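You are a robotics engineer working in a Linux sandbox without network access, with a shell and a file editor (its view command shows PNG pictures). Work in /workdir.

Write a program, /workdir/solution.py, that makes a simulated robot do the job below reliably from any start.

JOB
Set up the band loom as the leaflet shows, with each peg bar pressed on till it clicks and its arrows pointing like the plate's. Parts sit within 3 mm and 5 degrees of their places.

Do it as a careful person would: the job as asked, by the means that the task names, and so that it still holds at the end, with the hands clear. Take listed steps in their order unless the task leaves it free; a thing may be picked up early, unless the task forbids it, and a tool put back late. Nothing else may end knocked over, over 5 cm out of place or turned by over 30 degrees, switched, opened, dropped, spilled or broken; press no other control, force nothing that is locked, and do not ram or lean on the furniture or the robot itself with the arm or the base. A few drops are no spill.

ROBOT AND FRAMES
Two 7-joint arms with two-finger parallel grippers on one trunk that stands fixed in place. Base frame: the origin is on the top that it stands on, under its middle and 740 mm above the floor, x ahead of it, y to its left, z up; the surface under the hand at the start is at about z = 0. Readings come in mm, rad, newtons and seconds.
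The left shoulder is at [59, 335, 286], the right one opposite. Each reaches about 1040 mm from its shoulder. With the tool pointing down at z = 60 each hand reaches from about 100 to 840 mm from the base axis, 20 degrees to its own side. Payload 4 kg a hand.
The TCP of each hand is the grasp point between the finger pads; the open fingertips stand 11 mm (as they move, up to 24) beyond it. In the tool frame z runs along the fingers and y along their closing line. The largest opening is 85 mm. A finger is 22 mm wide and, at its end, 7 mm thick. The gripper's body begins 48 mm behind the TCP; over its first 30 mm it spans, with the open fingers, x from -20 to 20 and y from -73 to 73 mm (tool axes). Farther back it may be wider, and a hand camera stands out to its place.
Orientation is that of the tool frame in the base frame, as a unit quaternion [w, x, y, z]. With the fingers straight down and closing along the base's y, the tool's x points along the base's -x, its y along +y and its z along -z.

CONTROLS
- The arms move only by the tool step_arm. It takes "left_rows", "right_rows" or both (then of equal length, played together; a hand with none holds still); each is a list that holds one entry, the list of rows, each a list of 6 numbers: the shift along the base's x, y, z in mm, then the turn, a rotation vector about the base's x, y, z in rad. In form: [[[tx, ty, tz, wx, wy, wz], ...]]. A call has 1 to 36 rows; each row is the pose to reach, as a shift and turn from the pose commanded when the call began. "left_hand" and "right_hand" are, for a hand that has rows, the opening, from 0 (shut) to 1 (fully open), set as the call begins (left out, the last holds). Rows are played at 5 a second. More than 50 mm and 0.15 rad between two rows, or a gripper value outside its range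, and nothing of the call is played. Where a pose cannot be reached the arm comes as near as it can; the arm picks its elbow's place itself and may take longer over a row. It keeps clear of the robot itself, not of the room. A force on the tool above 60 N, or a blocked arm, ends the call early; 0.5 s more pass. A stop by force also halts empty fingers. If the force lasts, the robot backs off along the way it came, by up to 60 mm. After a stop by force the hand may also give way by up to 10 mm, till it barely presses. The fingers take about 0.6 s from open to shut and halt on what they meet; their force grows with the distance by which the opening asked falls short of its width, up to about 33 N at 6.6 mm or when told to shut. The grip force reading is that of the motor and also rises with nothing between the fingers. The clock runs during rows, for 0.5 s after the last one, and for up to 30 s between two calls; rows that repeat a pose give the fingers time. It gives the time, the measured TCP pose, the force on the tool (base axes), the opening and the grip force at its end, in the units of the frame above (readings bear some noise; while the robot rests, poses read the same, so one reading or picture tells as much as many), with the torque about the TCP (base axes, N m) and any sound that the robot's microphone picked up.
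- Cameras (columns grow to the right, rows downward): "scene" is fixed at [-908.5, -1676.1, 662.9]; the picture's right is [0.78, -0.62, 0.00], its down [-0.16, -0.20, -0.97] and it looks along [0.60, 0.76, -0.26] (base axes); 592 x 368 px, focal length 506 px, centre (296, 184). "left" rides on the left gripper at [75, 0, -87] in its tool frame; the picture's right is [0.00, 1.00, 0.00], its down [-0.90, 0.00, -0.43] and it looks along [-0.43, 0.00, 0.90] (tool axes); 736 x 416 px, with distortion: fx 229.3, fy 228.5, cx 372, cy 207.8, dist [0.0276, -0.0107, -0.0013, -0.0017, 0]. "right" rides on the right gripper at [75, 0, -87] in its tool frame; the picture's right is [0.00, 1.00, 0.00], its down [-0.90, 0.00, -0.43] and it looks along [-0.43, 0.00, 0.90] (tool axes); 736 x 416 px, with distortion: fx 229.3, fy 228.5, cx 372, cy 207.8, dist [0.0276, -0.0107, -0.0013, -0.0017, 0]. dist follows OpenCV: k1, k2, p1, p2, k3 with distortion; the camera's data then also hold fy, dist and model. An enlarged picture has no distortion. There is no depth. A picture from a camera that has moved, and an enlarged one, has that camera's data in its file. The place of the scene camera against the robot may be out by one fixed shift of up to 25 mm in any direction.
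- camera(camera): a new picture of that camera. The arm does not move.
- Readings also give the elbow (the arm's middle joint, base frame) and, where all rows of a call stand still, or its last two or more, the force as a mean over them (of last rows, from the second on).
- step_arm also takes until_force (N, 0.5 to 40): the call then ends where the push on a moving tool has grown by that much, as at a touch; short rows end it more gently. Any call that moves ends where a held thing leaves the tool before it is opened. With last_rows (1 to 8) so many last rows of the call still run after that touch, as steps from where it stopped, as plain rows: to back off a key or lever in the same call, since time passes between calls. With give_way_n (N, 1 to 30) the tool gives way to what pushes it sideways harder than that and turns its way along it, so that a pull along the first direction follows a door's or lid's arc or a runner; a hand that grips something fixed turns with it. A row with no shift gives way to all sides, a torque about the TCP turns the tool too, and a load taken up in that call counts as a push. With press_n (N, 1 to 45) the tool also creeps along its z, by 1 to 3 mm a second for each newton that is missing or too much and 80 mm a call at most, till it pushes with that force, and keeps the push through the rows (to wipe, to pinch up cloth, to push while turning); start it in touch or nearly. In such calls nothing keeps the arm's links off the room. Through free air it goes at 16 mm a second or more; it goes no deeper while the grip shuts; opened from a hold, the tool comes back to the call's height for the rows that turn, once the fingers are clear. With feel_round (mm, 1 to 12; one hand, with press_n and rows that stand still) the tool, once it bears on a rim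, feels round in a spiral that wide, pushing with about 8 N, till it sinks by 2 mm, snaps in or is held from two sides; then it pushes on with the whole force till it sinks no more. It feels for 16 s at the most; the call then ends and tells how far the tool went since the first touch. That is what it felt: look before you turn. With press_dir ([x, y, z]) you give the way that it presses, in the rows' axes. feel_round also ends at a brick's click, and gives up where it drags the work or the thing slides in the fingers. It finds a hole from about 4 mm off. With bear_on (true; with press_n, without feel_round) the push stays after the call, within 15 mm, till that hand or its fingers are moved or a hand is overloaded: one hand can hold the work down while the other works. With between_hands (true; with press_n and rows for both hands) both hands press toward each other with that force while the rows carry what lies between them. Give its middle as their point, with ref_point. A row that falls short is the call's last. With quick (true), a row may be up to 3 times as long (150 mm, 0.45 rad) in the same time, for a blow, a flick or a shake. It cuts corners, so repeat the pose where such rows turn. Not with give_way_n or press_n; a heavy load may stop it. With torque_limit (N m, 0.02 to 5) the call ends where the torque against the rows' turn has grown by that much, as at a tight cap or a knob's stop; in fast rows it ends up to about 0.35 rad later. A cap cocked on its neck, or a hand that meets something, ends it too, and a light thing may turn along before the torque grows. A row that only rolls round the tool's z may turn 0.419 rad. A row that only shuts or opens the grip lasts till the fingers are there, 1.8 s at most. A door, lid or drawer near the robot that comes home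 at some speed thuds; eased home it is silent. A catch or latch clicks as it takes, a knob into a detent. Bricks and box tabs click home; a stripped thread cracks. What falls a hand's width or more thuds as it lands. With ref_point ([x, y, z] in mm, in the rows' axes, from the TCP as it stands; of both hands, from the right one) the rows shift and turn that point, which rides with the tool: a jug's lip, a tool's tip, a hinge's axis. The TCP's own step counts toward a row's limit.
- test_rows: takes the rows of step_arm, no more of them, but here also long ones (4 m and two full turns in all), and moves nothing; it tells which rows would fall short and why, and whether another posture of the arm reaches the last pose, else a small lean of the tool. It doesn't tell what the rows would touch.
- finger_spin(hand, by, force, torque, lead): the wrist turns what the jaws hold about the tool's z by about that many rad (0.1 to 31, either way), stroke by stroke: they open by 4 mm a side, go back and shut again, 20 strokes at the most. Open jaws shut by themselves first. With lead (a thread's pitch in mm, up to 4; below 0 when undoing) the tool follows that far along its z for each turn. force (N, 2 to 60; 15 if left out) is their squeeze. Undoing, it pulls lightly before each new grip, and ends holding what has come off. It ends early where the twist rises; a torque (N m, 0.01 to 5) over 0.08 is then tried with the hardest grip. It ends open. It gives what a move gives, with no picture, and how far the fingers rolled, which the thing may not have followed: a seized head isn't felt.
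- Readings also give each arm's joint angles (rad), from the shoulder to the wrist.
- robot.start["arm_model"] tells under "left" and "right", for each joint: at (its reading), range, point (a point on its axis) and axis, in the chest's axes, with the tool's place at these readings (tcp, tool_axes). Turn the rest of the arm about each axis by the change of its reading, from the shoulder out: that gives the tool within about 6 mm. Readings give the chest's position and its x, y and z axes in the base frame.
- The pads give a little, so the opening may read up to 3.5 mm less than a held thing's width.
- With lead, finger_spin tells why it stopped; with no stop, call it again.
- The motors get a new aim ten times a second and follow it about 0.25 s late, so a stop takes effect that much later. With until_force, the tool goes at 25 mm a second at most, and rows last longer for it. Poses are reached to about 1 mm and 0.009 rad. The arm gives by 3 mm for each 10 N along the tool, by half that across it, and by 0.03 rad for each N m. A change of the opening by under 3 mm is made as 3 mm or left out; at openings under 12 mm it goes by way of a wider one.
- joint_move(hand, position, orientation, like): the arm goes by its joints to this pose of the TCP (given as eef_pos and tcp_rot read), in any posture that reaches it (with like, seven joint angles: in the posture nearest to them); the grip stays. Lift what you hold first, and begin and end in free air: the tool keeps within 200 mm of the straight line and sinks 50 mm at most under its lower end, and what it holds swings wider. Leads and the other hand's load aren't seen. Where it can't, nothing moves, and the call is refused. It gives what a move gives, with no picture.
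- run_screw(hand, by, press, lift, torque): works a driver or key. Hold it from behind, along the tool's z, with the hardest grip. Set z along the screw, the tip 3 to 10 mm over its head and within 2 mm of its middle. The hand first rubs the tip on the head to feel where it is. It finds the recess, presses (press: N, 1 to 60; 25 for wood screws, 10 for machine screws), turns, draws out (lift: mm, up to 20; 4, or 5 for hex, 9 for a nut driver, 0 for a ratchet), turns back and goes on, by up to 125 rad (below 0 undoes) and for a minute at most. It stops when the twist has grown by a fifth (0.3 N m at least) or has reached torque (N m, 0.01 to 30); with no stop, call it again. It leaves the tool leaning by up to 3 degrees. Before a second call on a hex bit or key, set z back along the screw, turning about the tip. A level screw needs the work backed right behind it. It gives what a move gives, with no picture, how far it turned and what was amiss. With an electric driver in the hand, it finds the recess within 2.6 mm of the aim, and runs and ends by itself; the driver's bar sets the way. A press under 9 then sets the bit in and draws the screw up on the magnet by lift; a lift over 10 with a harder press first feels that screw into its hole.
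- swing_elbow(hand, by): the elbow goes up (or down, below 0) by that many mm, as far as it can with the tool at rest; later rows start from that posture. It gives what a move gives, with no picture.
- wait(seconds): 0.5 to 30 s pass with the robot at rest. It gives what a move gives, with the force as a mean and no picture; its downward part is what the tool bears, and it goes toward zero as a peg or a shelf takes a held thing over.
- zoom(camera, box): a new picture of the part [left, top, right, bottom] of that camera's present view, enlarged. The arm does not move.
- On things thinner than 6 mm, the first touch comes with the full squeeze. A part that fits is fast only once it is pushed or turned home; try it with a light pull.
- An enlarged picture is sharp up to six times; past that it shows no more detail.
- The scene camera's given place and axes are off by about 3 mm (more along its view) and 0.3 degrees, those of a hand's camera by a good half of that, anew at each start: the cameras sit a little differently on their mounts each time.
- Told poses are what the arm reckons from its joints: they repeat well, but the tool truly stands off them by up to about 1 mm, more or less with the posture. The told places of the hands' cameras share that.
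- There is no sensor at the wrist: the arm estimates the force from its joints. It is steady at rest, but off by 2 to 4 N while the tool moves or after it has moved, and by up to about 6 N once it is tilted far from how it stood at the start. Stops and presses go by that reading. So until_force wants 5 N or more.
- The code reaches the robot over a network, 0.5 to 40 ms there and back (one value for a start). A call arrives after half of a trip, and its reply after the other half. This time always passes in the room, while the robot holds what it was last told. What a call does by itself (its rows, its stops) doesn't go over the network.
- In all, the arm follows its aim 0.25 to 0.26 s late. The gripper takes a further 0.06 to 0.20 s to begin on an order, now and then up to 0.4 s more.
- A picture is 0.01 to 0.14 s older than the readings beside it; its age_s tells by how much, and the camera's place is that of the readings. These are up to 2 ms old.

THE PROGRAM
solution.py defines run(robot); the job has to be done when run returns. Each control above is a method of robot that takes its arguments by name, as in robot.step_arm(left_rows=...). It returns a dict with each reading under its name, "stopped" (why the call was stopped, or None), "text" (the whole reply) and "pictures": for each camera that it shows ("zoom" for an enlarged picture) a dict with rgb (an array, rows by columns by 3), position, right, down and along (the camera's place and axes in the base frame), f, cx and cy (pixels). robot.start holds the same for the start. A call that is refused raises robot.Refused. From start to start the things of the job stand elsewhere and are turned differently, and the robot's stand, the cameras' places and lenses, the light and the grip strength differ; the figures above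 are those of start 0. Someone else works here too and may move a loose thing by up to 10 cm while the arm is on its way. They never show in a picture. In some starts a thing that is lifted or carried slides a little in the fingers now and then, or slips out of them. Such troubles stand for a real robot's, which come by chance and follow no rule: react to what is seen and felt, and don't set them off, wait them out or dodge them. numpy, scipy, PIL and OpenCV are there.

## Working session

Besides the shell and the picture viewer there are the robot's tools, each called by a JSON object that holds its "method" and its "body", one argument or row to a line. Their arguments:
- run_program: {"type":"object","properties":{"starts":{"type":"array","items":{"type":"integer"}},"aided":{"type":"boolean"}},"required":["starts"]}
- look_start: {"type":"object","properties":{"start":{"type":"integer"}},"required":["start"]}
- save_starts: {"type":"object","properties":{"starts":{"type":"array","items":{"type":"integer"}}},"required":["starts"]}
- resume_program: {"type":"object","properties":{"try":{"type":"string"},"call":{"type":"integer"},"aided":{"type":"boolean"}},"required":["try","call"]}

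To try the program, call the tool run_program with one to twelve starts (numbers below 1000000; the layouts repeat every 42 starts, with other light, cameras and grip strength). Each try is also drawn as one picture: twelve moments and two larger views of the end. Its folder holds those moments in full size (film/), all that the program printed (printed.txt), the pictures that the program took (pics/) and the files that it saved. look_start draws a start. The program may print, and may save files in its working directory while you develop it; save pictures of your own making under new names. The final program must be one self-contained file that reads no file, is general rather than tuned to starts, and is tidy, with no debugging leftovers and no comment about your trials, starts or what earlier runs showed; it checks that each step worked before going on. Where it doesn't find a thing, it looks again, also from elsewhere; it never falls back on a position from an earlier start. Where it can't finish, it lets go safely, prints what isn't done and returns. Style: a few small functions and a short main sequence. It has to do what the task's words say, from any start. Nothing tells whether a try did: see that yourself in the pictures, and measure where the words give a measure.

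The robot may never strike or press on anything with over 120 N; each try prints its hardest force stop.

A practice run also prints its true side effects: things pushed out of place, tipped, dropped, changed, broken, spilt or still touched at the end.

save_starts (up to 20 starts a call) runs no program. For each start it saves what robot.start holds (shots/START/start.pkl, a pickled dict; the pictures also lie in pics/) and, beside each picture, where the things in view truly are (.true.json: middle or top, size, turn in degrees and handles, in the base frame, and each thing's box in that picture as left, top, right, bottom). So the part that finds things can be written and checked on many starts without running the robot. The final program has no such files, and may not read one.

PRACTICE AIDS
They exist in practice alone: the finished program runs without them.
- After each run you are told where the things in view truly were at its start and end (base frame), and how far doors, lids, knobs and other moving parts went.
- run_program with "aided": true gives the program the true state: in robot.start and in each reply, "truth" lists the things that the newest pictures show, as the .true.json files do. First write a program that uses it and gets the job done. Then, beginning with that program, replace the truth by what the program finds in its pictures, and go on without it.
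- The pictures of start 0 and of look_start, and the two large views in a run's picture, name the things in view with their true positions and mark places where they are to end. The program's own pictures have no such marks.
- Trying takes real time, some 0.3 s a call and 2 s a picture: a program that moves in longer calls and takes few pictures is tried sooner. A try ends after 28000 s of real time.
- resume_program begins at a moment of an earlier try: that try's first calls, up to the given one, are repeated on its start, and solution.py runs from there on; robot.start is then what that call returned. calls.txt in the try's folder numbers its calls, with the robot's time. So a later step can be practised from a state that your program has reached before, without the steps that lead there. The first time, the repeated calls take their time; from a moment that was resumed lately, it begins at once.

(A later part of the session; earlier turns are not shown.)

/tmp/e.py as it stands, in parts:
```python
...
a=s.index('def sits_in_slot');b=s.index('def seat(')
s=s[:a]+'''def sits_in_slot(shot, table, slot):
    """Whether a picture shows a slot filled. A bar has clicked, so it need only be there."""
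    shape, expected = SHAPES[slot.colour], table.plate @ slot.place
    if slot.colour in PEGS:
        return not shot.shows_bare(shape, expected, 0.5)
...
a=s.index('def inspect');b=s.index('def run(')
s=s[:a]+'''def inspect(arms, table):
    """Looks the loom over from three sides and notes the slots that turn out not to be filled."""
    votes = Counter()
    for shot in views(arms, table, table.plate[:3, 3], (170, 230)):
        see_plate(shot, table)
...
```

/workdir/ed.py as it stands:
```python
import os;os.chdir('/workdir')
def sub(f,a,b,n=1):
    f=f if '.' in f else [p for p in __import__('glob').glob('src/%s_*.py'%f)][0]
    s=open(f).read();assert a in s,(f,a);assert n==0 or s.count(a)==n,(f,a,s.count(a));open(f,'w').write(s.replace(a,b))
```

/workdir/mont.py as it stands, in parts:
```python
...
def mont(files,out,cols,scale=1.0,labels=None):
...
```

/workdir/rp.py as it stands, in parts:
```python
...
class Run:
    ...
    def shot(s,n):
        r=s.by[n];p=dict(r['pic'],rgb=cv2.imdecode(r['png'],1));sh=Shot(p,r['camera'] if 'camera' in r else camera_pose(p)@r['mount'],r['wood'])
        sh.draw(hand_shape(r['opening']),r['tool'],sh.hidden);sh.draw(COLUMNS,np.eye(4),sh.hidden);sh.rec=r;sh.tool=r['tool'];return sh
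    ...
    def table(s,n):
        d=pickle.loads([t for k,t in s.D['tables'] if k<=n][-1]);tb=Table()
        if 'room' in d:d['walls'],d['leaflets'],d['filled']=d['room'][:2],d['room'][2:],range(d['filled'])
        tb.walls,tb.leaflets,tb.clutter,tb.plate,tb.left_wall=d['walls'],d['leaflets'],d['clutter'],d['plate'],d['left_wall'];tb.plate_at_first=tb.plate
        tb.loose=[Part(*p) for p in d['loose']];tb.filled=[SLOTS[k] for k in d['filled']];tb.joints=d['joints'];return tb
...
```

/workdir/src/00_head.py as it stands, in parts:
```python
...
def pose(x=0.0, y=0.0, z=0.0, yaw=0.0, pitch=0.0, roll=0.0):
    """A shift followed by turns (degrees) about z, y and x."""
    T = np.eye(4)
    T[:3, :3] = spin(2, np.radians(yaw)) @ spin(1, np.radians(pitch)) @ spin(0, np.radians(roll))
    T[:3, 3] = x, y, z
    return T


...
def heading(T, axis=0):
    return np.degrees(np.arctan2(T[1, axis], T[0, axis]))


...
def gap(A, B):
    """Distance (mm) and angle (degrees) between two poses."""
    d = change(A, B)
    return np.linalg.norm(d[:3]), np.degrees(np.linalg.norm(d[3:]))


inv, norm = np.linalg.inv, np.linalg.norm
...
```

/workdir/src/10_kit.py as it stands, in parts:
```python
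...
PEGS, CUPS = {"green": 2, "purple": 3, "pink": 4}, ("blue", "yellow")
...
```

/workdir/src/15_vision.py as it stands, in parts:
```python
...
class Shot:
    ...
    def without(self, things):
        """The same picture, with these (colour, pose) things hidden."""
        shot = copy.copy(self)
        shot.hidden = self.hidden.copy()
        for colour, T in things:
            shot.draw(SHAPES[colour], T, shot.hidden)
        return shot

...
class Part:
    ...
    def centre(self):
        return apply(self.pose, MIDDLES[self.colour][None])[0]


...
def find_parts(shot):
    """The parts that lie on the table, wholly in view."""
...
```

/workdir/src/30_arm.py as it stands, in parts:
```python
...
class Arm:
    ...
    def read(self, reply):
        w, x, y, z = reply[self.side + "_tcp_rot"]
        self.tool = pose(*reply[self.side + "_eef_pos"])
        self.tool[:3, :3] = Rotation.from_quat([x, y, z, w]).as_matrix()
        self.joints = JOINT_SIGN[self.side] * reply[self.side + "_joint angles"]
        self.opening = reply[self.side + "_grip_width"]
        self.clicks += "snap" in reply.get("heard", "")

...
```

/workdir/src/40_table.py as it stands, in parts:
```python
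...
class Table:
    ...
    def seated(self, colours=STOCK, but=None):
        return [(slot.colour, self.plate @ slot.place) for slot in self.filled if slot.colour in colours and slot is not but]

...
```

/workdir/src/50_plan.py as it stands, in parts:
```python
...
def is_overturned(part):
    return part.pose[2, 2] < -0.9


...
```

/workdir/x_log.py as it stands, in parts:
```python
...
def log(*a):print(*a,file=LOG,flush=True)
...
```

```bash
cd /workdir && grep '^!!\|^==' runs/026_start55*/log.txt | cut -c1-170 | sed -n '60,200p' | grep -v "slid in the" | awk 'NR>35' | head -50; grep -n "identify_askew" runs/026_start55*/log.txt | head; grep -n "filled 9" runs/026_start55*/log.txt | head -1
```

```text
== SEAT pink left [434. 574.   0.  14.  -0.   0.] -> [369. 115.   8. -94.   0.   0.] tool [ 434.  574.   28. -166.    0.  180.] cost2.6 filled 8 cpu100
!! SETBACK the part does not go in ['make_move', 'make_move', 'seat', 'check']
== SHIFT pink left [442. 575.   0.  14.   0.  -0.] -> [380. 575.   0.  14.   0.  -0.] tool [442. 575.  27.  14.   0. 180.] cost4.6 filled 8 cpu104
== SEAT pink left [380. 575.   0.  14.   0.  -0.] -> [368. 114.   8. -94.   0.   0.] tool [380. 575.  28.  14.   0. 180.] cost1.3 filled 8 cpu104
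!! SETBACK the part does not go in ['make_move', 'make_move', 'seat', 'check']
== SEAT pink left [381. 575.   0.  13.  -0.   0.] -> [370. 115.   8. -94.   0.   0.] tool [ 381.  575.   28. -167.    0.  180.] cost3.1 filled 8 cpu105
== SEAT pink left [390. 576.   0.  13.   0.   0.] -> [370. 115.   8. -94.   0.   0.] tool [ 390.  576.   28. -167.   -0.  180.] cost0.8 filled 8 cpu106
== SHIFT pink left [389. 576.   0.  13.   0.  -0.] -> [430. 401.   0. -17.   0.  -0.] tool [ 374.  573.   27. -167.    0.  180.] cost4.0 filled 8 cpu110
== SEAT pink left [430. 401.   0. -17.   0.  -0.] -> [367. 115.   8. -94.   0.   0.] tool [ 430.  401.   28.  163.   -0. -180.] cost0.5 filled 8 cpu110
== SEAT pink left [428. 401.   0. -17.   0.  -0.] -> [368. 115.   8. -94.   0.   0.] tool [428. 401.  28. -17.   0. 180.] cost1.9 filled 8 cpu111
== SEAT pink left [420. 405.   0. -17.  -0.   0.] -> [368. 115.   8. -94.   0.   0.] tool [ 420.  405.   28.  -17.   -0. -180.] cost1.2 filled 8 cpu111
== SHIFT pink left [421. 404.   0. -17.  -0.  -0.] -> [455. 375.   0. -47.  -0.  -0.] tool [426. 403.  29. -17.  13. 180.] cost4.8 filled 8 cpu116
== SEAT pink left [455. 375.   0. -47.  -0.  -0.] -> [370. 114.   8. -94.   0.   0.] tool [455. 375.  28. -47.  -0. 180.] cost1.1 filled 8 cpu116
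== SEAT pink left [458. 372.   0. -47.  -0.  -0.] -> [368. 115.   8. -94.   0.   0.] tool [ 458.  372.   28.  133.    0. -180.] cost2.5 filled 8 cpu117
== SEAT pink left [464. 366.   0. -46.   0.  -0.] -> [368. 115.   8. -94.   0.   0.] tool [ 464.  366.   28.  134.   -0. -180.] cost0.4 filled 8 cpu117
== SHIFT pink left [463. 367.   0. -46.   0.  -0.] -> [330. 576.   0. -16.   0.  -0.] tool [467. 362.  29. 134. -13. 180.] cost4.2 filled 8 cpu121
== SEAT pink left [330. 576.   0. -16.   0.  -0.] -> [368. 116.   8. -94.   0.   0.] tool [ 330.  576.   28.  164.   -0. -180.] cost0.9 filled 8 cpu122
== SEAT pink left [334. 575.   0. -17.   0.  -0.] -> [368. 115.   8. -94.   0.   0.] tool [334. 575.  28. -17.   0. 180.] cost2.4 filled 8 cpu123
== SEAT pink left [325. 579.   0. -17.  -0.  -0.] -> [368. 115.   8. -94.   0.   0.] tool [325. 579.  28. -17.  -0. 180.] cost1.6 filled 8 cpu123
== SHIFT pink left [326. 579.   0. -17.  -0.  -0.] -> [230. 551.   0. -17.  -0.  -0.] tool [331. 577.  29. -17.  13. 180.] cost4.9 filled 8 cpu127
== SEAT pink left [230. 551.   0. -17.  -0.  -0.] -> [368. 115.   8. -94.   0.   0.] tool [230. 551.  28. -17.  -0. 180.] cost1.9 filled 8 cpu128
== SEAT pink left [233. 551.   0. -17.  -0.   0.] -> [369. 115.   8. -94.   0.   0.] tool [233. 551.  28. 163.   0. 180.] cost3.3 filled 8 cpu128
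== SEAT pink left [242. 548.   0. -17.   0.  -0.] -> [369. 115.   8. -94.   0.   0.] tool [ 242.  548.   28.  163.   -0. -180.] cost1.2 filled 8 cpu129
== SHIFT pink left [241. 548.   0. -17.   0.  -0.] -> [280. 576.   0. -17.   0.  -0.] tool [247. 546.  29. 163. -13. 180.] cost4.1 filled 8 cpu133
== SEAT pink left [280. 576.   0. -17.   0.  -0.] -> [368. 115.   8. -94.   0.   0.] tool [ 280.  576.   28.  163.   -0. -180.] cost1.2 filled 8 cpu133
== SEAT pink left [284. 575.   0. -16.   0.  -0.] -> [368. 115.   8. -94.   0.   0.] tool [284. 575.  28. -16.   0. 180.] cost2.5 filled 8 cpu134
== SEAT pink left [275. 579.   0. -16.  -0.   0.] -> [368. 115.   8. -94.   0.   0.] tool [ 275.  579.   28.  -16.   -0. -180.] cost1.8 filled 8 cpu135
== SHIFT pink left [275. 579.   0. -16.  -0.  -0.] -> [180. 176.   0. -76.  -0.  -0.] tool [285. 576.  29. -16.  26. 180.] cost5.6 filled 8 cpu139
== SHIFT pink left [267. 582.   0. 164.   0.  -0.] -> [180. 576.   0. 164.   0.  -0.] tool [272. 580.  29. -16.  13. 180.] cost5.5 filled 8 cpu143
== SHIFT pink left [273. 580.   0. -16.  -0.   0.] -> [180. 576.   0. -16.  -0.   0.] tool [278. 579.  29. -16.  13. 180.] cost4.5 filled 8 cpu146
== SEAT pink left [180. 576.   0. -16.  -0.   0.] -> [368. 116.   8. -94.   0.   0.] tool [ 180.  576.   28.  -16.   -0. -180.] cost2.1 filled 8 cpu147
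!! SETBACK the part does not go in ['make_move', 'make_move', 'seat', 'check']
== SEAT pink left [185. 575.   0. -16.  -0.  -0.] -> [370. 116.   8. -94.   0.   0.] tool [ 185.  575.   28.  164.    0. -180.] cost3.3 filled 8 cpu148
== SEAT pink left [194. 572.   0. -16.   0.   0.] -> [370. 116.   8. -94.   0.   0.] tool [194. 572.  28. 164.  -0. 180.] cost1.4 filled 8 cpu148
== SHIFT pink left [193. 572.   0. -16.   0.  -0.] -> [180. 177.   0. -76.   0.  -0.] tool [204. 570.  29. -16.  26. 180.] cost5.5 filled 8 cpu153
== SHIFT pink left [181. 577.   0. -15.   0.   0.] -> [130. 577.   0. -15.   0.   0.] tool [191. 574.  29. -15.  26. 180.] cost5.3 filled 8 cpu157
== SHIFT pink left [177. 577.   0. 165.   0.  -0.] -> [130. 577.   0. 165.   0.  -0.] tool [187. 575.  29. -15.  26. 180.] cost5.7 filled 8 cpu161
== SEAT pink left [130. 577.   0. 165.   0.  -0.] -> [370. 116.   8. -94.   0.   0.] tool [130. 577.  28. 165.   0. 180.] cost3.2 filled 8 cpu161
== SEAT pink left [146. 571.   0. -15.   0.  -0.] -> [370. 116.   8. -94.   0.   0.] tool [ 146.  571.   28.  165.   -0. -180.] cost2.0 filled 8 cpu162
== SEAT pink left [145. 572.   0. -15.   0.  -0.] -> [370. 116.   8. -94.   0.   0.] tool [145. 572.  28. -15.   0. 180.] cost2.8 filled 8 cpu163
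== SEAT pink left [136. 575.   0. -15.  -0.   0.] -> [370. 116.   8. -94.   0.   0.] tool [ 136.  575.   28.  -15.   -0. -180.] cost1.8 filled 8 cpu163
== SHIFT pink left [137. 575.   0. -15.  -0.   0.] -> [180. 177.   0. -75.  -0.   0.] tool [148. 572.  29. -15.  26. 180.] cost6.2 filled 8 cpu168
== SHIFT pink left [128. 577.   0. 165.   0.  -0.] -> [180. 177.   0. 105.   0.  -0.] tool [139. 574.  29. -15.  26. 180.] cost7.0 filled 8 cpu172
== SEAT pink right [180. 177.   0. 105.   0.  -0.] -> [368. 116.   8. -94.   0.   0.] tool [180. 177.  28. 105.   0. 180.] cost2.8 filled 8 cpu172
== SEAT pink right [186. 159.   0. -75.   0.  -0.] -> [368. 116.   8. -94.   0.   0.] tool [ 186.  159.   28.  105.   -0. -180.] cost0.7 filled 8 cpu173
!! SETBACK the part does not go in ['make_move', 'make_move', 'seat', 'check']
== SEAT pink right [186. 161.   0. -75.   0.  -0.] -> [368. 115.   8. -95.   0.   0.] tool [186. 161.  28. -75.   0. 180.] cost1.8 filled 8 cpu173
== SEAT pink right [182. 171.   0. -75.  -0.  -0.] -> [368. 115.   8. -95.   0.   0.] tool [182. 171.  28. -75.  -0. 180.] cost0.5 filled 8 cpu174
== SHIFT pink right [183. 170.   0. -75.  -0.   0.] -> [205. 128.   0. -75.  -0.   0.] tool [ 184.  164.   29.  105.  -13. -180.] cost3.5 filled 8 cpu178
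== SEAT pink right [205. 128.   0. -75.  -0.   0.] -> [366. 117.   8. -95.   0.   0.] tool [205. 128.  28. 105.   0. 180.] cost0.5 filled 8 cpu179
3617:== FLIP purple left [235. 443.   8. 127.  -0.  90.] -> [205. 201.   0. -60.   0.  -0.] tool [247. 452.  24.  37.  30. 180.] cost5.8 filled 9 cpu180
```

```bash
cd /workdir && grep "note" runs/026_start55*/log.txt | grep pink | cut -c1-150 | head -40
```

```text
   note 5 [('yellow', [505.0, 462.0], 0.96, 'new'), ('pink', [342.0, 425.0], 0.96, 'new'), ('purple', [246.0, 451.0], 0.94, 'new'), ('purple', [376.0,
   note 11 [('pink', [243.0, -264.0], 0.91, 'new')] 
   note 12 [('green', [390.0, -241.0], 0.93, 'new'), ('green', [279.0, -202.0], 0.92, 'new'), ('pink', [243.0, -264.0], 0.89, [0.1, 0.1])] 
   note 25 [('pink', [243.0, -264.0], 0.94, [0.7, 0.1])] 
   note 29 [('pink', [572.0, -127.0], 0.95, 'new'), ('purple', [462.0, -123.0], 0.9, 'new')] 
   note 31 [('pink', [243.0, -264.0], 0.94, [0.1, 0.1]), ('green', [390.0, -240.0], 0.93, [1.4, 180.0])] 
   note 37 [('pink', [98.0, 169.0], 0.96, 'new'), ('green', [184.0, 86.0], 0.94, [1.5, 0.1]), ('green', [101.0, 244.0], 0.94, [0.4, 0.4])] 
   note 72 [('pink', [341.0, 424.0], 0.93, [0.7, 0.0])] 
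   note 85 [('purple', [402.0, 537.0], 0.97, [0.3, 0.0]), ('purple', [137.0, 482.0], 0.95, [0.2, 0.1]), ('green', [231.0, 543.0], 0.93, [0.2, 0.1]), (
   note 89 [('green', [231.0, 543.0], 0.93, [0.4, 0.4]), ('pink', [294.0, 433.0], 0.85, [7.2, 179.9])] 
   note 92 [('green', [231.0, 543.0], 0.94, [0.2, 0.0]), ('pink', [294.0, 433.0], 0.85, [0.5, 0.0])] 
   note 119 [('purple', [246.0, 451.0], 0.94, [0.4, 0.1]), ('pink', [303.0, 436.0], 0.85, [9.3, 0.3])] 
   note 122 [('pink', [302.0, 435.0], 0.85, [1.1, 0.0])] 
   note 146 [('pink', [97.0, 170.0], 0.94, [1.0, 0.1])] 
   note 158 [('pink', [181.0, 171.0], 0.96, [0.7, 0.7])] 
   note 315 [('pink', [243.0, -264.0], 0.96, [0.7, 0.0])] 
   note 326 [('pink', [181.0, 146.0], 0.97, [0.7, 0.1])] 
   note 390 [('pink', [291.0, 433.0], 0.83, [10.7, 179.6])] 
   note 392 [('pink', [292.0, 433.0], 0.83, [0.7, 179.9])] 
   note 394 [('pink', [292.0, 433.0], 0.83, [0.2, 0.0])] 
   note 405 [('pink', [383.0, 472.0], 0.86, [3.5, 0.8])] 
   note 428 [('pink', [392.0, 474.0], 0.86, [9.1, 0.0])] 
   note 430 [('pink', [391.0, 474.0], 0.85, [0.9, 0.0])] 
   note 441 [('pink', [380.0, 420.0], 0.85, [0.5, 0.2])] 
   note 464 [('pink', [369.0, 418.0], 0.86, [10.6, 0.4])] 
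   note 466 [('pink', [370.0, 418.0], 0.85, [1.0, 0.1])] 
   note 477 [('pink', [355.0, 521.0], 0.87, [0.7, 0.4])] 
   note 500 [('pink', [358.0, 531.0], 0.86, [9.8, 0.4])] 
   note 502 [('pink', [358.0, 530.0], 0.86, [1.3, 0.1])] 
   note 530 [('pink', [359.0, 533.0], 0.84, [3.3, 0.4])] 
   note 541 [('pink', [408.0, 494.0], 0.85, [4.3, 0.1])] 
   note 562 [('pink', [414.0, 488.0], 0.86, [8.4, 0.1])] 
   note 564 [('pink', [414.0, 489.0], 0.85, [0.4, 0.0])] 
   note 585 [('pink', [409.0, 491.0], 0.84, [5.1, 0.0])] 
   note 596 [('pink', [332.0, 469.0], 0.86, [4.2, 0.2])] 
   note 617 [('pink', [326.0, 476.0], 0.86, [8.9, 0.0])] 
   note 619 [('pink', [327.0, 475.0], 0.86, [0.6, 0.0])] 
   note 640 [('purple', [246.0, 451.0], 0.93, [0.5, 0.1]), ('pink', [324.0, 478.0], 0.83, [4.0, 0.0])] 
   note 651 [('pink', [434.0, 519.0], 0.85, [4.9, 0.1])] 
   note 677 [('pink', [439.0, 512.0], 0.86, [8.8, 0.5])] 
```

```bash
cd /workdir && sed -n '3560,3617p' runs/026_start55*/log.txt | cut -c1-200; cat > t.py <<'E'
from rp import *
R=Run('026_start55')
ims=[cv2.cvtColor(np.clip(R.shot(n).rgb,0,255).astype(np.uint8),cv2.COLOR_RGB2BGR) for n in (85,89,92,390,158,326)]
mont(ims,'v/a.png',2,1,[85,89,92,390,158,326])
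E
python3 t.py
```

```text
        err [-0.08  0.62 -0.21] [-0.11 -0.28  0.07] q [ 1.1  0.7  0.2  1.8  0.   0.4 -0.6]
  #1649 t2518.7 step_ r n2 {'right_hand': 0.0} [186.2 160.6  28.6] F [ 2.6  2.9 -0.5] w 16.1 37.5  
        err [ 0.02  0.62 -0.11] [-0.11 -0.28  0.07] q [ 1.1  0.7  0.2  1.8  0.   0.4 -0.6]
  #1650 t2520.4 step_ r n6  [188.4 153.5  88.5] F [ 2.8  1.  -0.7] w 16.1 37.8  
        err [0.52 0.1  0.18] [-0.11 -0.28  0.07] q [ 1.1  0.6  0.2  1.8  0.   0.5 -0.6]
  #1651 t2521.3 step_ r n1  [208.  115.9  89.7] F [ 1.9  3.6 -0.7] w 16.1 38.0  
        err [-0.13  0.38  0.38] [ 0.2  -0.09 -0.03] q [ 1.   0.6  0.2  1.9  0.1  0.5 -0.7]
  #1652 t2522.4 step_ r n3  [207.6 119.8  56.1] F [1.8 0.7 0.2] w 16.1 38.0  
        err [ 0.41  0.66 -0.43] [ 0.11 -0.02 -0.02] q [ 1.   0.7  0.2  1.9  0.   0.4 -0.7]
  #1653 t2524.1 step_ r n6 {'until_force': 8} [207.  123.3  29.1] F [0.6 1.8 1.9] w 15.6 37.6  
        err [ 0.58  1.21 -0.61] [ 0.11 -0.02 -0.02] q [ 1.   0.7  0.2  1.9  0.   0.3 -0.7]
  #1654 t2525.2 step_ r n2 {'right_hand': 0.35} [207.  123.3  29.2] F [0.6 1.9 2. ] w 29.5 0.0  
        err [ 0.58  1.21 -0.51] [ 0.11 -0.02 -0.02] q [ 1.   0.7  0.2  1.9  0.   0.3 -0.7]
  #1655 t2527.0 step_ r n6  [208.6 116.6  89.6] F [ 1.9  1.7 -2.3] w 29.5 0.0  
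        err [0.47 1.08 0.28] [ 0.28 -0.15 -0.13] q [ 1.   0.6  0.2  1.9  0.   0.5 -0.7]
next_move True cpu0.0
== SEAT pink right [205. 128.   0. -75.  -0.   0.] -> [366. 117.   8. -95.   0.   0.] tool [205. 128.  28. 105.   0. 180.] cost0.5 filled 8 cpu179
  #1656 t2527.9 step_ r n2 {'right_hand': 0.35} [205.4 128.   87.4] F [ 1.2  0.1 -0.5] w 29.5 0.0  
        err [ 0.4   0.49 -0.47] [-0.18  0.14 -0.12] q [ 1.2  0.7  0.1  1.7 -0.   0.8 -0.5]
   pic 1657 err [ 0.4   0.49 -0.47] [-0.16  0.01 -0.19]
   note 1657 [('pink', [207.0, 125.0], 0.85, [2.8, 0.2])] 
  #1658 t2529.6 step_ r n4  [206.9 125.7  42.4] F [ 0.3 -0.3 -1.1] w 29.5 0.1  
        err [ 0.01  0.29 -0.47] [0.16 0.02 0.09] q [ 1.2  0.7  0.1  1.7 -0.1  0.7 -0.5]
  #1659 t2530.7 step_ r n3 {'until_force': 10} [207.1 126.4  27.2] F [-1.1  2.4  0.9] w 29.5 0.0  
        err [ 0.21  0.99 -0.67] [0.16 0.02 0.09] q [ 1.2  0.8  0.1  1.7 -0.1  0.6 -0.5]
  #1660 t2532.0 step_ r n2 {'right_hand': 0.0} [207.1 126.4  27.1] F [-1.1  2.3  0.8] w 15.6 38.1  
        err [ 0.21  0.99 -0.77] [0.16 0.02 0.09] q [ 1.2  0.8  0.1  1.7 -0.1  0.6 -0.5]
  #1661 t2533.7 step_ r n6  [207.3 125.9  87.9] F [ 2.3  2.6 -0.7] w 15.6 38.0  
        err [0.41 0.49 0.03] [0.16 0.02 0.09] q [ 1.2  0.7  0.1  1.7 -0.1  0.8 -0.5]
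  #1662 t2535.2 step_ r n4  [367.1 117.6  95.4] F [ 1.5  0.5 -0.6] w 15.6 37.4  
        err [ 0.64  0.93 -0.47] [-0.01 -0.16  0.05] q [ 1.   0.8 -0.   1.4  0.   0.9 -0.5]
   pic 1663 err [ 0.64  0.93 -0.47] [-0.03 -0.29 -0.01]
   fit 1663 plate d [ 0.82  1.94 -0.72 -0.23 -0.07  0.04] agr0.76
  #1664 t2536.4 step_ r n3  [368.6 116.9  63.8] F [-0.1  2.8 -2. ] w 15.6 38.4  
        err [ 0.46  0.21 -0.66] [ 0.14 -0.21  0.28] q [ 1.   0.8 -0.   1.5  0.   0.9 -0.5]
   pic 1665 err [ 0.46  0.21 -0.66] [ 0.08 -0.32  0.24]
   fit 1665 pink d [ 0.51 -0.83 -0.    0.    0.    0.  ] agr0.57
sits_in_hand True cpu0.1
   pic 1666 err [ 0.46  0.21 -0.66] [ 0.08 -0.31  0.24]
   fit 1666 plate d [-0.03 -0.33 -0.44  0.09 -0.09  0.01] agr0.87
  #1667 t2537.6 step_ r n3  [367.7 117.4  52.8] F [ 2.3  3.2 -1.1] w 15.6 37.5  
        err [-0.23  0.63  0.04] [ 0.17 -0.24  0.28] q [ 1.   0.8 -0.   1.5  0.   0.8 -0.5]
  #1668 t2539.7 step_ r n7 {'until_force': 8} [368.6 118.1  41.3] F [ 1.2  1.8 -0.5] w 15.6 37.8 stopped in row 7 (right hand): TOUCH 
        err [0.67 1.33 6.54] [ 0.17 -0.24  0.28] q [ 1.   0.8 -0.   1.5  0.   0.8 -0.5]
  #1669 t2541.2 step_ r n5 {'press_n': 30} [370.8 119.3  35.3] F [-2.3 -2.6 25.5] w 15.6 38.1  {'heard': 'pop'}
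        err [ 2.2  1.2 -6. ] [ 0.08 -0.08 -0.41] q [ 1.   0.9 -0.   1.5  0.   0.8 -0.5]
  #1670 t2545.6 step_ r n5 {'press_n': 38, 'feel_round': 3} [369.7 118.3  35.1] F [ 0.  -0.4  1.5] w 15.6 37.5 stopped in row 5 (right hand): it sank and bears again, or is held from two sides {'the r
        err [-1.1 -1.  -0.2] [ 0.55 -0.43  0.32] q [ 1.   0.8 -0.   1.5  0.   0.8 -0.5]
  #1671 t2546.7 step_ r n2 {'right_hand': 0.24} [370.5 119.3  34.9] F [ 0.2  0.9 -1.3] w 19.6 0.1  
        err [ 0.8  1.  -0.2] [0. 0. 0.] q [ 1.   0.8 -0.   1.5  0.   0.8 -0.5]
  #1672 t2548.4 step_ r n6  [370.  118.8  94.8] F [ 0.3  2.7 -2.6] w 19.6 0.0  
        err [ 0.7   0.87 -0.3 ] [0. 0. 0.] q [ 1.   0.8 -0.   1.5  0.   0.9 -0.5]
   pic 1673 err [ 0.7   0.87 -0.3 ] [ 0.05 -0.17 -0.12]
   fit 1673 plate d [ 0.72  1.37 -0.57  0.2  -0.06  0.06] agr0.71
   pic 1674 err [ 0.7   0.87 -0.3 ] [ 0.01 -0.15 -0.12]
sits_in_slot True cpu0.0
next_move True cpu0.9
== FLIP purple left [235. 443.   8. 127.  -0.  90.] -> [205. 201.   0. -60.   0.  -0.] tool [247. 452.  24.  37.  30. 180.] cost5.8 filled 9 cpu180
```

View /workdir/v/a.png

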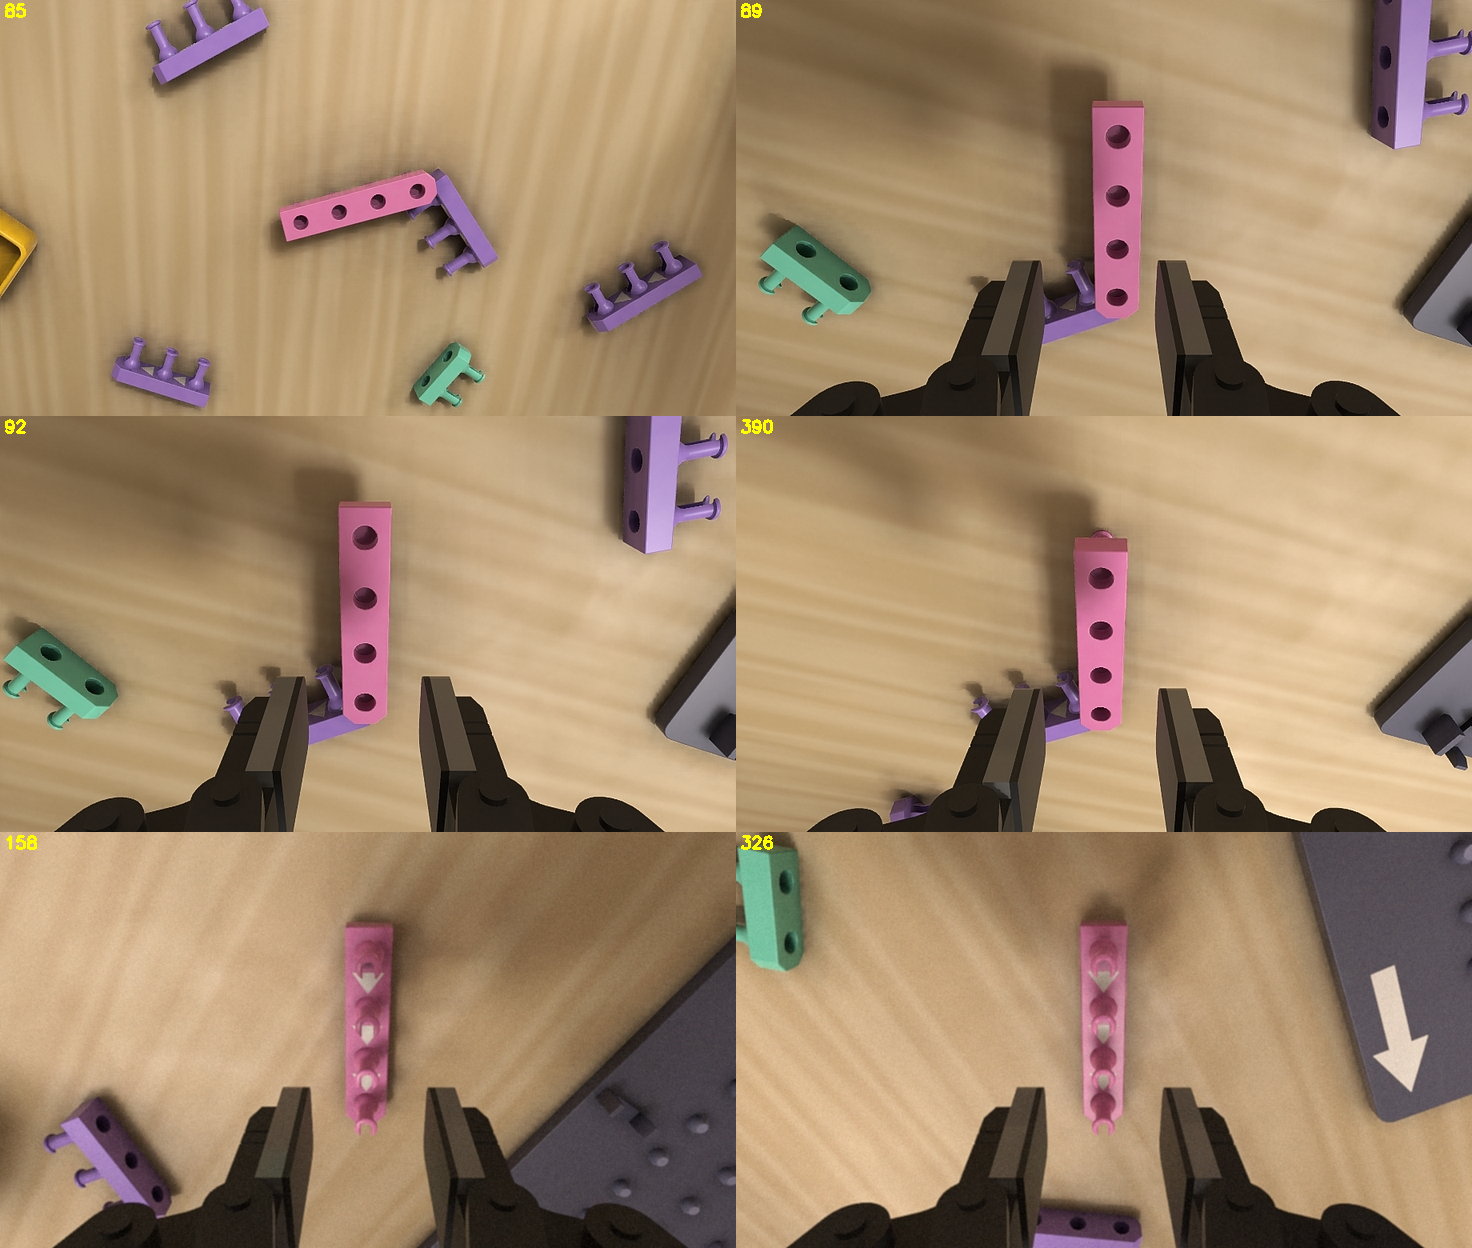

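```bash
cd /workdir && grep -n "#1670\|#1669" runs/026_start55*/log.txt | cut -c150-700; grep -h "heard" runs/02[456]*/log.txt | grep -o "'heard': '[^']*'" | sort | uniq -c; grep -h "feel_round" runs/02[3456]*/log.txt | grep -o "hand): .*" | cut -c1-260 | sed 's/[0-9.]\+/N/g' | sort | uniq -c
```

```text
 sank and bears again, or is held from two sides {'the right tool went since the first touch': [-0.8, -1.1, -0.2], 'heard': 'snap'}
      1 'heard': 'pop'
    515 'heard': 'snap'
      5 'heard': 'thud'
      1 hand): it sank and bears again, or is held from two sides {'the left tool went since the first touch': [-N, -N, -N], 'heard': 'snap'}
      3 hand): it sank and bears again, or is held from two sides {'the left tool went since the first touch': [-N, -N, -N]}
      2 hand): it sank and bears again, or is held from two sides {'the left tool went since the first touch': [-N, N, -N], 'heard': 'snap'}
      2 hand): it sank and bears again, or is held from two sides {'the left tool went since the first touch': [-N, N, -N]}
      9 hand): it sank and bears again, or is held from two sides {'the left tool went since the first touch': [N, -N, -N]}
      4 hand): it sank and bears again, or is held from two sides {'the left tool went since the first touch': [N, N, -N]}
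      8 hand): it sank and bears again, or is held from two sides {'the right tool went since the first touch': [-N, -N, -N], 'heard': 'snap'}
      4 hand): it sank and bears again, or is held from two sides {'the right tool went since the first touch': [-N, -N, -N]}
      2 hand): it sank and bears again, or is held from two sides {'the right tool went since the first touch': [-N, N, -N]}
      2 hand): it sank and bears again, or is held from two sides {'the right tool went since the first touch': [N, -N, -N]}
      1 hand): it sank and bears again, or is held from two sides {'the right tool went since the first touch': [N, N, -N]}
```

```bash
cd /workdir && cp -r src src_026 && python3 - <<'E'
from ed import sub
sub('10','LYING = [pose(z=8, roll=roll) @ pose(z=-13) for roll in (90, -90)]','LYING = [T @ pose(z=-13) for T in (pose(z=8, roll=90), pose(z=8, roll=-90), pose(z=12.7, roll=180))]')
sub('15','found[:6 if colour in PEGS else 12]','found[:8 if colour in PEGS else 12]')
sub('50','''    frame = pose(*part.centre[:2], yaw=heading(part.pose, 0 if is_overturned(part) else 2))
''','''    axis = 2 if not is_overturned(part) else 1 if part.colour in PEGS else 0
    frame = pose(*part.centre[:2], yaw=heading(part.pose, axis))
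''')
E
cat > t_ov.py <<'E'
from rp import *
import sys,re
from multiprocessing import Pool
def one(d):
    name=os.path.basename(d);R=Run(name);out=[];tot=0;t0=time.process_time()
    notes=[int(m) for m in re.findall(r'note (\d+)',open(d+'/log.txt').read())]
    for n in notes[:70]:
        sh=R.shot(n);old=[(c,T) for c,T,_,q in sh.rec['fits'] if c in PEGS]
        try:sh=sh.without(R.table(n).seated())
        except IndexError:pass
        for p in find_parts(sh):
            if p.colour not in PEGS:continue
            tot+=1
            m=[T for c,T in old if c==p.colour and norm(Part(c,T).centre-p.centre)<22]
            if is_overturned(p):out.append((n,p.colour,'OV',round(p.score,2),round(p.grain,2)))
            elif m and gap(m[0],p.pose)[1]>20 and p.grain<.3:out.append((n,p.colour,'chg',round(gap(m[0],p.pose)[1]),round(p.score,2),round(p.grain,2)))
    return name,tot,round(time.process_time()-t0),out
with Pool(os.cpu_count()) as P:
    for r in P.imap(one,sorted(glob.glob('runs/%s*'%sys.argv[1]))):print(str(r)[:900],flush=True)
E
nproc; time python3 t_ov.py 026
```

```text
2
('026_start44', 72, 9, [])
('026_start48', 76, 12, [])
('026_start49', 64, 13, [])
('026_start52', 63, 9, [])
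('026_start53', 67, 8, [])
('026_start54', 62, 8, [])
('026_start55', 77, 14, [(85, 'pink', 'OV', 0.98, np.float64(0.55)), (89, 'pink', 'OV', 0.97, np.float64(0.34)), (92, 'pink', 'OV', 0.98, np.float64(0.34)), (119, 'pink', 'OV', 0.98, np.float64(0.34)), (122, 'pink', 'OV', 0.98, np.float64(0.34)), (390, 'pink', 'OV', 0.97, np.float64(0.33)), (392, 'pink', 'OV', 0.97, np.float64(0.32)), (394, 'pink', 'OV', 0.97, np.float64(0.32)), (405, 'pink', 'OV', 0.98, np.float64(0.34)), (428, 'pink', 'OV', 0.98, np.float64(0.34)), (430, 'pink', 'OV', 0.97, np.float64(0.34)), (441, 'pink', 'OV', 0.98, np.float64(0.34)), (464, 'pink', 'OV', 0.98, np.float64(0.34)), (466, 'pink', 'OV', 0.98, np.float64(0.34)), (477, 'pink', 'OV', 0.98, np.float64(0.34)), (500, 'pink', 'OV', 0.99, np.float64(0.34)), (502, 'pink', 'OV', 0.98, np.float64(0.34)), (530, 'pink', 'OV', 0.98, np.float64(0.32)), (541, 'pink', 'OV', 0.98, np.float64(0.34)), (562, 'pink', 'OV', 0.9
('026_start56', 59, 11, [])
('026_start59', 61, 8, [])
('026_start63', 65, 7, [])
('026_start79', 67, 10, [])
('026_start81', 63, 10, [])
real	1m1.717s
user	1m58.261s
sys	0m2.960s
```

```bash
cd /workdir && python3 t_ov.py 025 | cut -c1-300; grep '^!!\|^==\|slide_plate' runs/026_start81*/log.txt | cut -c1-170 | tail -60 | awk 'NR<14 || NR>52'
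```

```text
('025_start34', 55, 9, [])
('025_start40', 69, 10, [])
('025_start42', 67, 12, [])
('025_start43', 61, 11, [])
('025_start45', 68, 10, [])
('025_start46', 76, 10, [])
('025_start47', 75, 11, [])
('025_start50', 60, 13, [])
('025_start51', 76, 10, [])
('025_start57', 70, 9, [])
('025_start62', 70, 8, [])
('025_start63', 62, 7, [])
== SEAT purple left [255. 597.   0.  60.  -0.   0.] -> [352. 287.   8. -91.   0.   0.] tool [ 255.  597.   28.   60.   -0. -180.] cost2.5 filled 11 cpu29
== SHIFT green left [ 178.  347.    8. -115.    0.   90.] -> [ 237.  412.    8. -145.    0.   90.] tool [180. 347.  27. -25.  39. 180.] cost8.7 filled 12 cpu32
== FLIP green left [ 237.  412.    8. -145.    0.   90.] -> [ 280.  572.    0. -120.   -0.   -0.] tool [227. 426.  27. 125.  40. 180.] cost6.5 filled 12 cpu32
== SEAT green left [ 280.  572.    0. -120.   -0.   -0.] -> [322. 408.   8. -91.   0.   0.] tool [ 280.  572.   28.   60.    0. -180.] cost2.3 filled 12 cpu33
== SHIFT pink left [ 324. -105.    8. -116.    0.   90.] -> [ 392.   41.    8. -116.    0.   90.] tool [320. -86.  28.  64.  39. 180.] cost9.5 filled 13 cpu36
== FLIP pink right [ 392.   41.    8. -116.    0.   90.] -> [ 380.   97.    0. -120.   -0.   -0.] tool [380.  47.  19. 154.  30. 180.] cost5.9 filled 13 cpu37
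== SEAT pink left [ 380.   97.    0. -120.   -0.   -0.] -> [321. 348.   8. -91.   0.   0.] tool [ 380.   97.   28. -120.   -0.  180.] cost2.1 filled 13 cpu37
== SHIFT green right [104.  93.   8. -48.   0.  90.] -> [268. 124.   8. -78.   0.  90.] tool [  99.   88.   27. -138.  -13. -180.] cost8.8 filled 14 cpu41
== FLIP green right [268. 124.   8. -78.   0.  90.] -> [ 280.  146.    0. -120.   -0.   -0.] tool [ 252.  120.   27. -168.   20. -180.] cost4.9 filled 14 cpu42
== SEAT green right [ 280.  146.    0. -120.   -0.   -0.] -> [320. 287.   8. -91.   0.   0.] tool [ 280.  146.   28.   60.    0. -180.] cost2.3 filled 14 cpu42
== SEAT blue right [ 208.  204.    0. -140.    0.   -0.] -> [382. 199.   0.  89.   0.   0.] tool [ 208.  204.   31. -140.    0.  180.] cost2.2 filled 15 cpu43
== SHIFT orange left [361. 513.  -0.  11.   0.   0.] -> [205. 620.   0.  71.   0.   0.] tool [361. 513.  27.  11.   0. 180.] cost2.8 filled 16 cpu45
== SEAT yellow left [390. 691.   0. -92.  -0.   0.] -> [386. 492.   0. -91.   0.   0.] tool [ 390.  691.   31.  -92.   -0. -180.] cost1.6 filled 16 cpu45
slide_plate ('!!', True, array([ 4.73,  0.92,  0.  ,  0.39,  0.  , -0.  ])) cpu0.2
slide_plate ('!!', True, array([ 4.78,  0.17,  0.  ,  0.39,  0.  , -0.  ])) cpu0.2
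slide_plate ('!!', True, array([ 4.93,  0.35,  0.  ,  0.23,  0.  , -0.  ])) cpu0.2
slide_plate ('!!', True, array([ 4.79,  0.84,  0.  ,  0.07,  0.  , -0.  ])) cpu0.2
slide_plate ('!!', True, array([ 4.79,  1.65,  0.  ,  0.07,  0.  , -0.  ])) cpu0.2
slide_plate ('!!', True, array([ 4.99,  1.6 ,  0.  ,  0.23,  0.  , -0.  ])) cpu0.2
slide_plate ('!!', True, array([ 4.69,  1.11,  0.  ,  0.23,  0.  , -0.  ])) cpu0.2
slide_plate ('!!', True, array([ 5.04,  1.29,  0.  ,  0.07,  0.  , -0.  ])) cpu0.2
```

```bash
cd /workdir && n=$(grep -n "#459 " runs/026_start44*/log.txt | cut -d: -f1); sed -n "$((n-16)),$((n+14))p" runs/026_start44*/log.txt | cut -c1-220; cat t.py | head -5
```

```text
  #452 t705.2 step_ l n6  [316.1 335.9  77.2] F [-1.4  0.4  1.2] w 58.9 35.6  
        err [ 0.69  0.19 -0.36] [-0.2   0.12 -0.13] q [-1.1  0.9  0.7  2.1  0.2  0.9 -2.4]
  #453 t707.1 step_ l n3  [312.3 349.7  47.5] F [-0.9 -0.2  1.2] w 58.9 36.0  
        err [ 0.51 -0.01 -0.4 ] [-0.2   0.12 -0.13] q [-1.   1.   0.6  2.1  0.1  0.8 -2.4]
  #454 t708.8 step_ l n6 {'until_force': 8} [309.5 361.2  23.1] F [-0.3 -1.2  1.5] w 58.9 36.2  
        err [ 0.67  0.03 -0.53] [-0.14  0.2  -0.1 ] q [-1.   1.1  0.6  2.1  0.1  0.8 -2.4]
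  #455 t709.9 step_ l n2 {'left_hand': 0.86} [309.5 361.2  23.1] F [-0.3 -1.3  1.5] w 73.1 0.0  
        err [ 0.67  0.03 -0.53] [-0.14  0.2  -0.1 ] q [-1.   1.1  0.6  2.1  0.1  0.8 -2.4]
  #456 t711.6 step_ l n6  [315.9 335.3  77. ] F [-1.3 -1.6  0.3] w 73.1 0.1  
        err [ 0.49 -0.41 -0.56] [-0.2   0.12 -0.13] q [-1.1  0.9  0.7  2.1  0.2  0.9 -2.4]
next_move True cpu0.3
== FLIP purple left [ 308.  364.    8. -166.   -0.   90.] -> [ 355.  426.    0. -150.   -0.    0.] tool [304. 378.  24. 104.  30. 180.] cost7.2 filled 11 cpu38
  #457 t716.0 step_ l n15 {'left_hand': 0.84} [301.3 393.1  81.6] F [0.8 0.1 0. ] w 69.9 0.0  
        err [ 0.82 -0.39 -0.68] [ 0.06 -0.26 -0.12] q [ 1.2  0.6 -0.5  2.3 -0.3  0.6 -0.8]
   pic 458 err [ 0.82 -0.39 -0.68] [ 0.12 -0.24 -0.13]
   note 458 [('purple', [306.0, 376.0], 0.94, [0.7, 0.2]), ('yellow', [224.0, 341.0], 0.93, [1.6, 1.3])] 
  #459 t717.9 step_ l n4  [306.8 391.2  42.3] F [ 0.9 -0.4  0.9] w 69.9 0.1 stopped in row 4 (left hand): the arm was blocked (upper arm on something outside) {'the left upper arm leant on something, up to 61 N': '', 'ha
        err [2.74 8.68 3.48] [ 1.54 -0.75  0.44] q [ 1.2  0.7 -0.5  2.4 -0.3  0.4 -0.8]
  #460 t718.8 step_ l n2 {'left_hand': 0.84} [306.7 391.   42.2] F [ 0.8 -0.4  0.9] w 69.9 0.1  {'the left upper arm leant on something, up to 15 N': '', 'hardest press of base, trunk or arm so far': '61 N', 'stops so fa
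        err [-0.1 -0.2 -0.1] [0. 0. 0.] q [ 1.2  0.7 -0.5  2.4 -0.3  0.4 -0.8]
  #461 t720.0 step_ l n3  [300.5 392.9  82.5] F [ 0.6  0.5 -1.6] w 69.9 0.1  {'the left upper arm leant on something, up to 5 N': '', 'hardest press of base, trunk or arm so far': '61 N', 'stops so far': 1}
        err [ 0.02 -0.59  0.22] [-0.18  0.06 -0.04] q [ 1.2  0.6 -0.5  2.3 -0.3  0.6 -0.8]
!! SETBACK stopped in row 4 (left hand): the arm was blocked (upper arm on something outside) ['make_move', 'make_move', 'take', 'clasp', 'check']
  #462 t726.1 step_ l n27  [365.4 328.7 580. ] F [ 1.4  0.7 -1.6] w 69.9 0.0  {'hardest press of base, trunk or arm so far': '61 N', 'stops so far': 1}
        err [ 0.05 -1.3  -0.33] [-0.03 -0.3   0.2 ] q [ 1.8  0.3 -2.3  1.1  0.4  1.8  1.2]
  #463 t730.0 step_ r n13 {'right_hand': 1.0} [219.9  48.  289.4] F [0.3 0.5 0.8] w 85.1 0.1  {'hardest press of base, trunk or arm so far': '61 N', 'stops so far': 1}
        err [ 0.23  0.03 -0.6 ] [ 0.12 -0.3  -0.39] q [ 1.3  0.3 -0.2  1.6  0.   1.3 -1.2]
   pic 464 err [ 0.23  0.03 -0.6 ] [ 0.14 -0.23 -0.41]
   fit 464 plate d [-0.23 -0.34 -0.17 -0.11  0.02 -0.08] agr0.78
  #465 t733.4 step_ r n13  [ 365.4 -330.6  579.9] F [-0.4  1.   0. ] w 85.1 0.0  {'hardest press of base, trunk or arm so far': '61 N', 'stops so far': 1}
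        err [ 0.05 -0.6  -0.43] [ 0.13 -0.06 -0.34] q [ 0.8 -0.2 -0.5  1.2 -0.2  1.8 -1.4]
from rp import *
R=Run('026_start55')
ims=[cv2.cvtColor(np.clip(R.shot(n).rgb,0,255).astype(np.uint8),cv2.COLOR_RGB2BGR) for n in (85,89,92,390,158,326)]
mont(ims,'v/a.png',2,1,[85,89,92,390,158,326])
```

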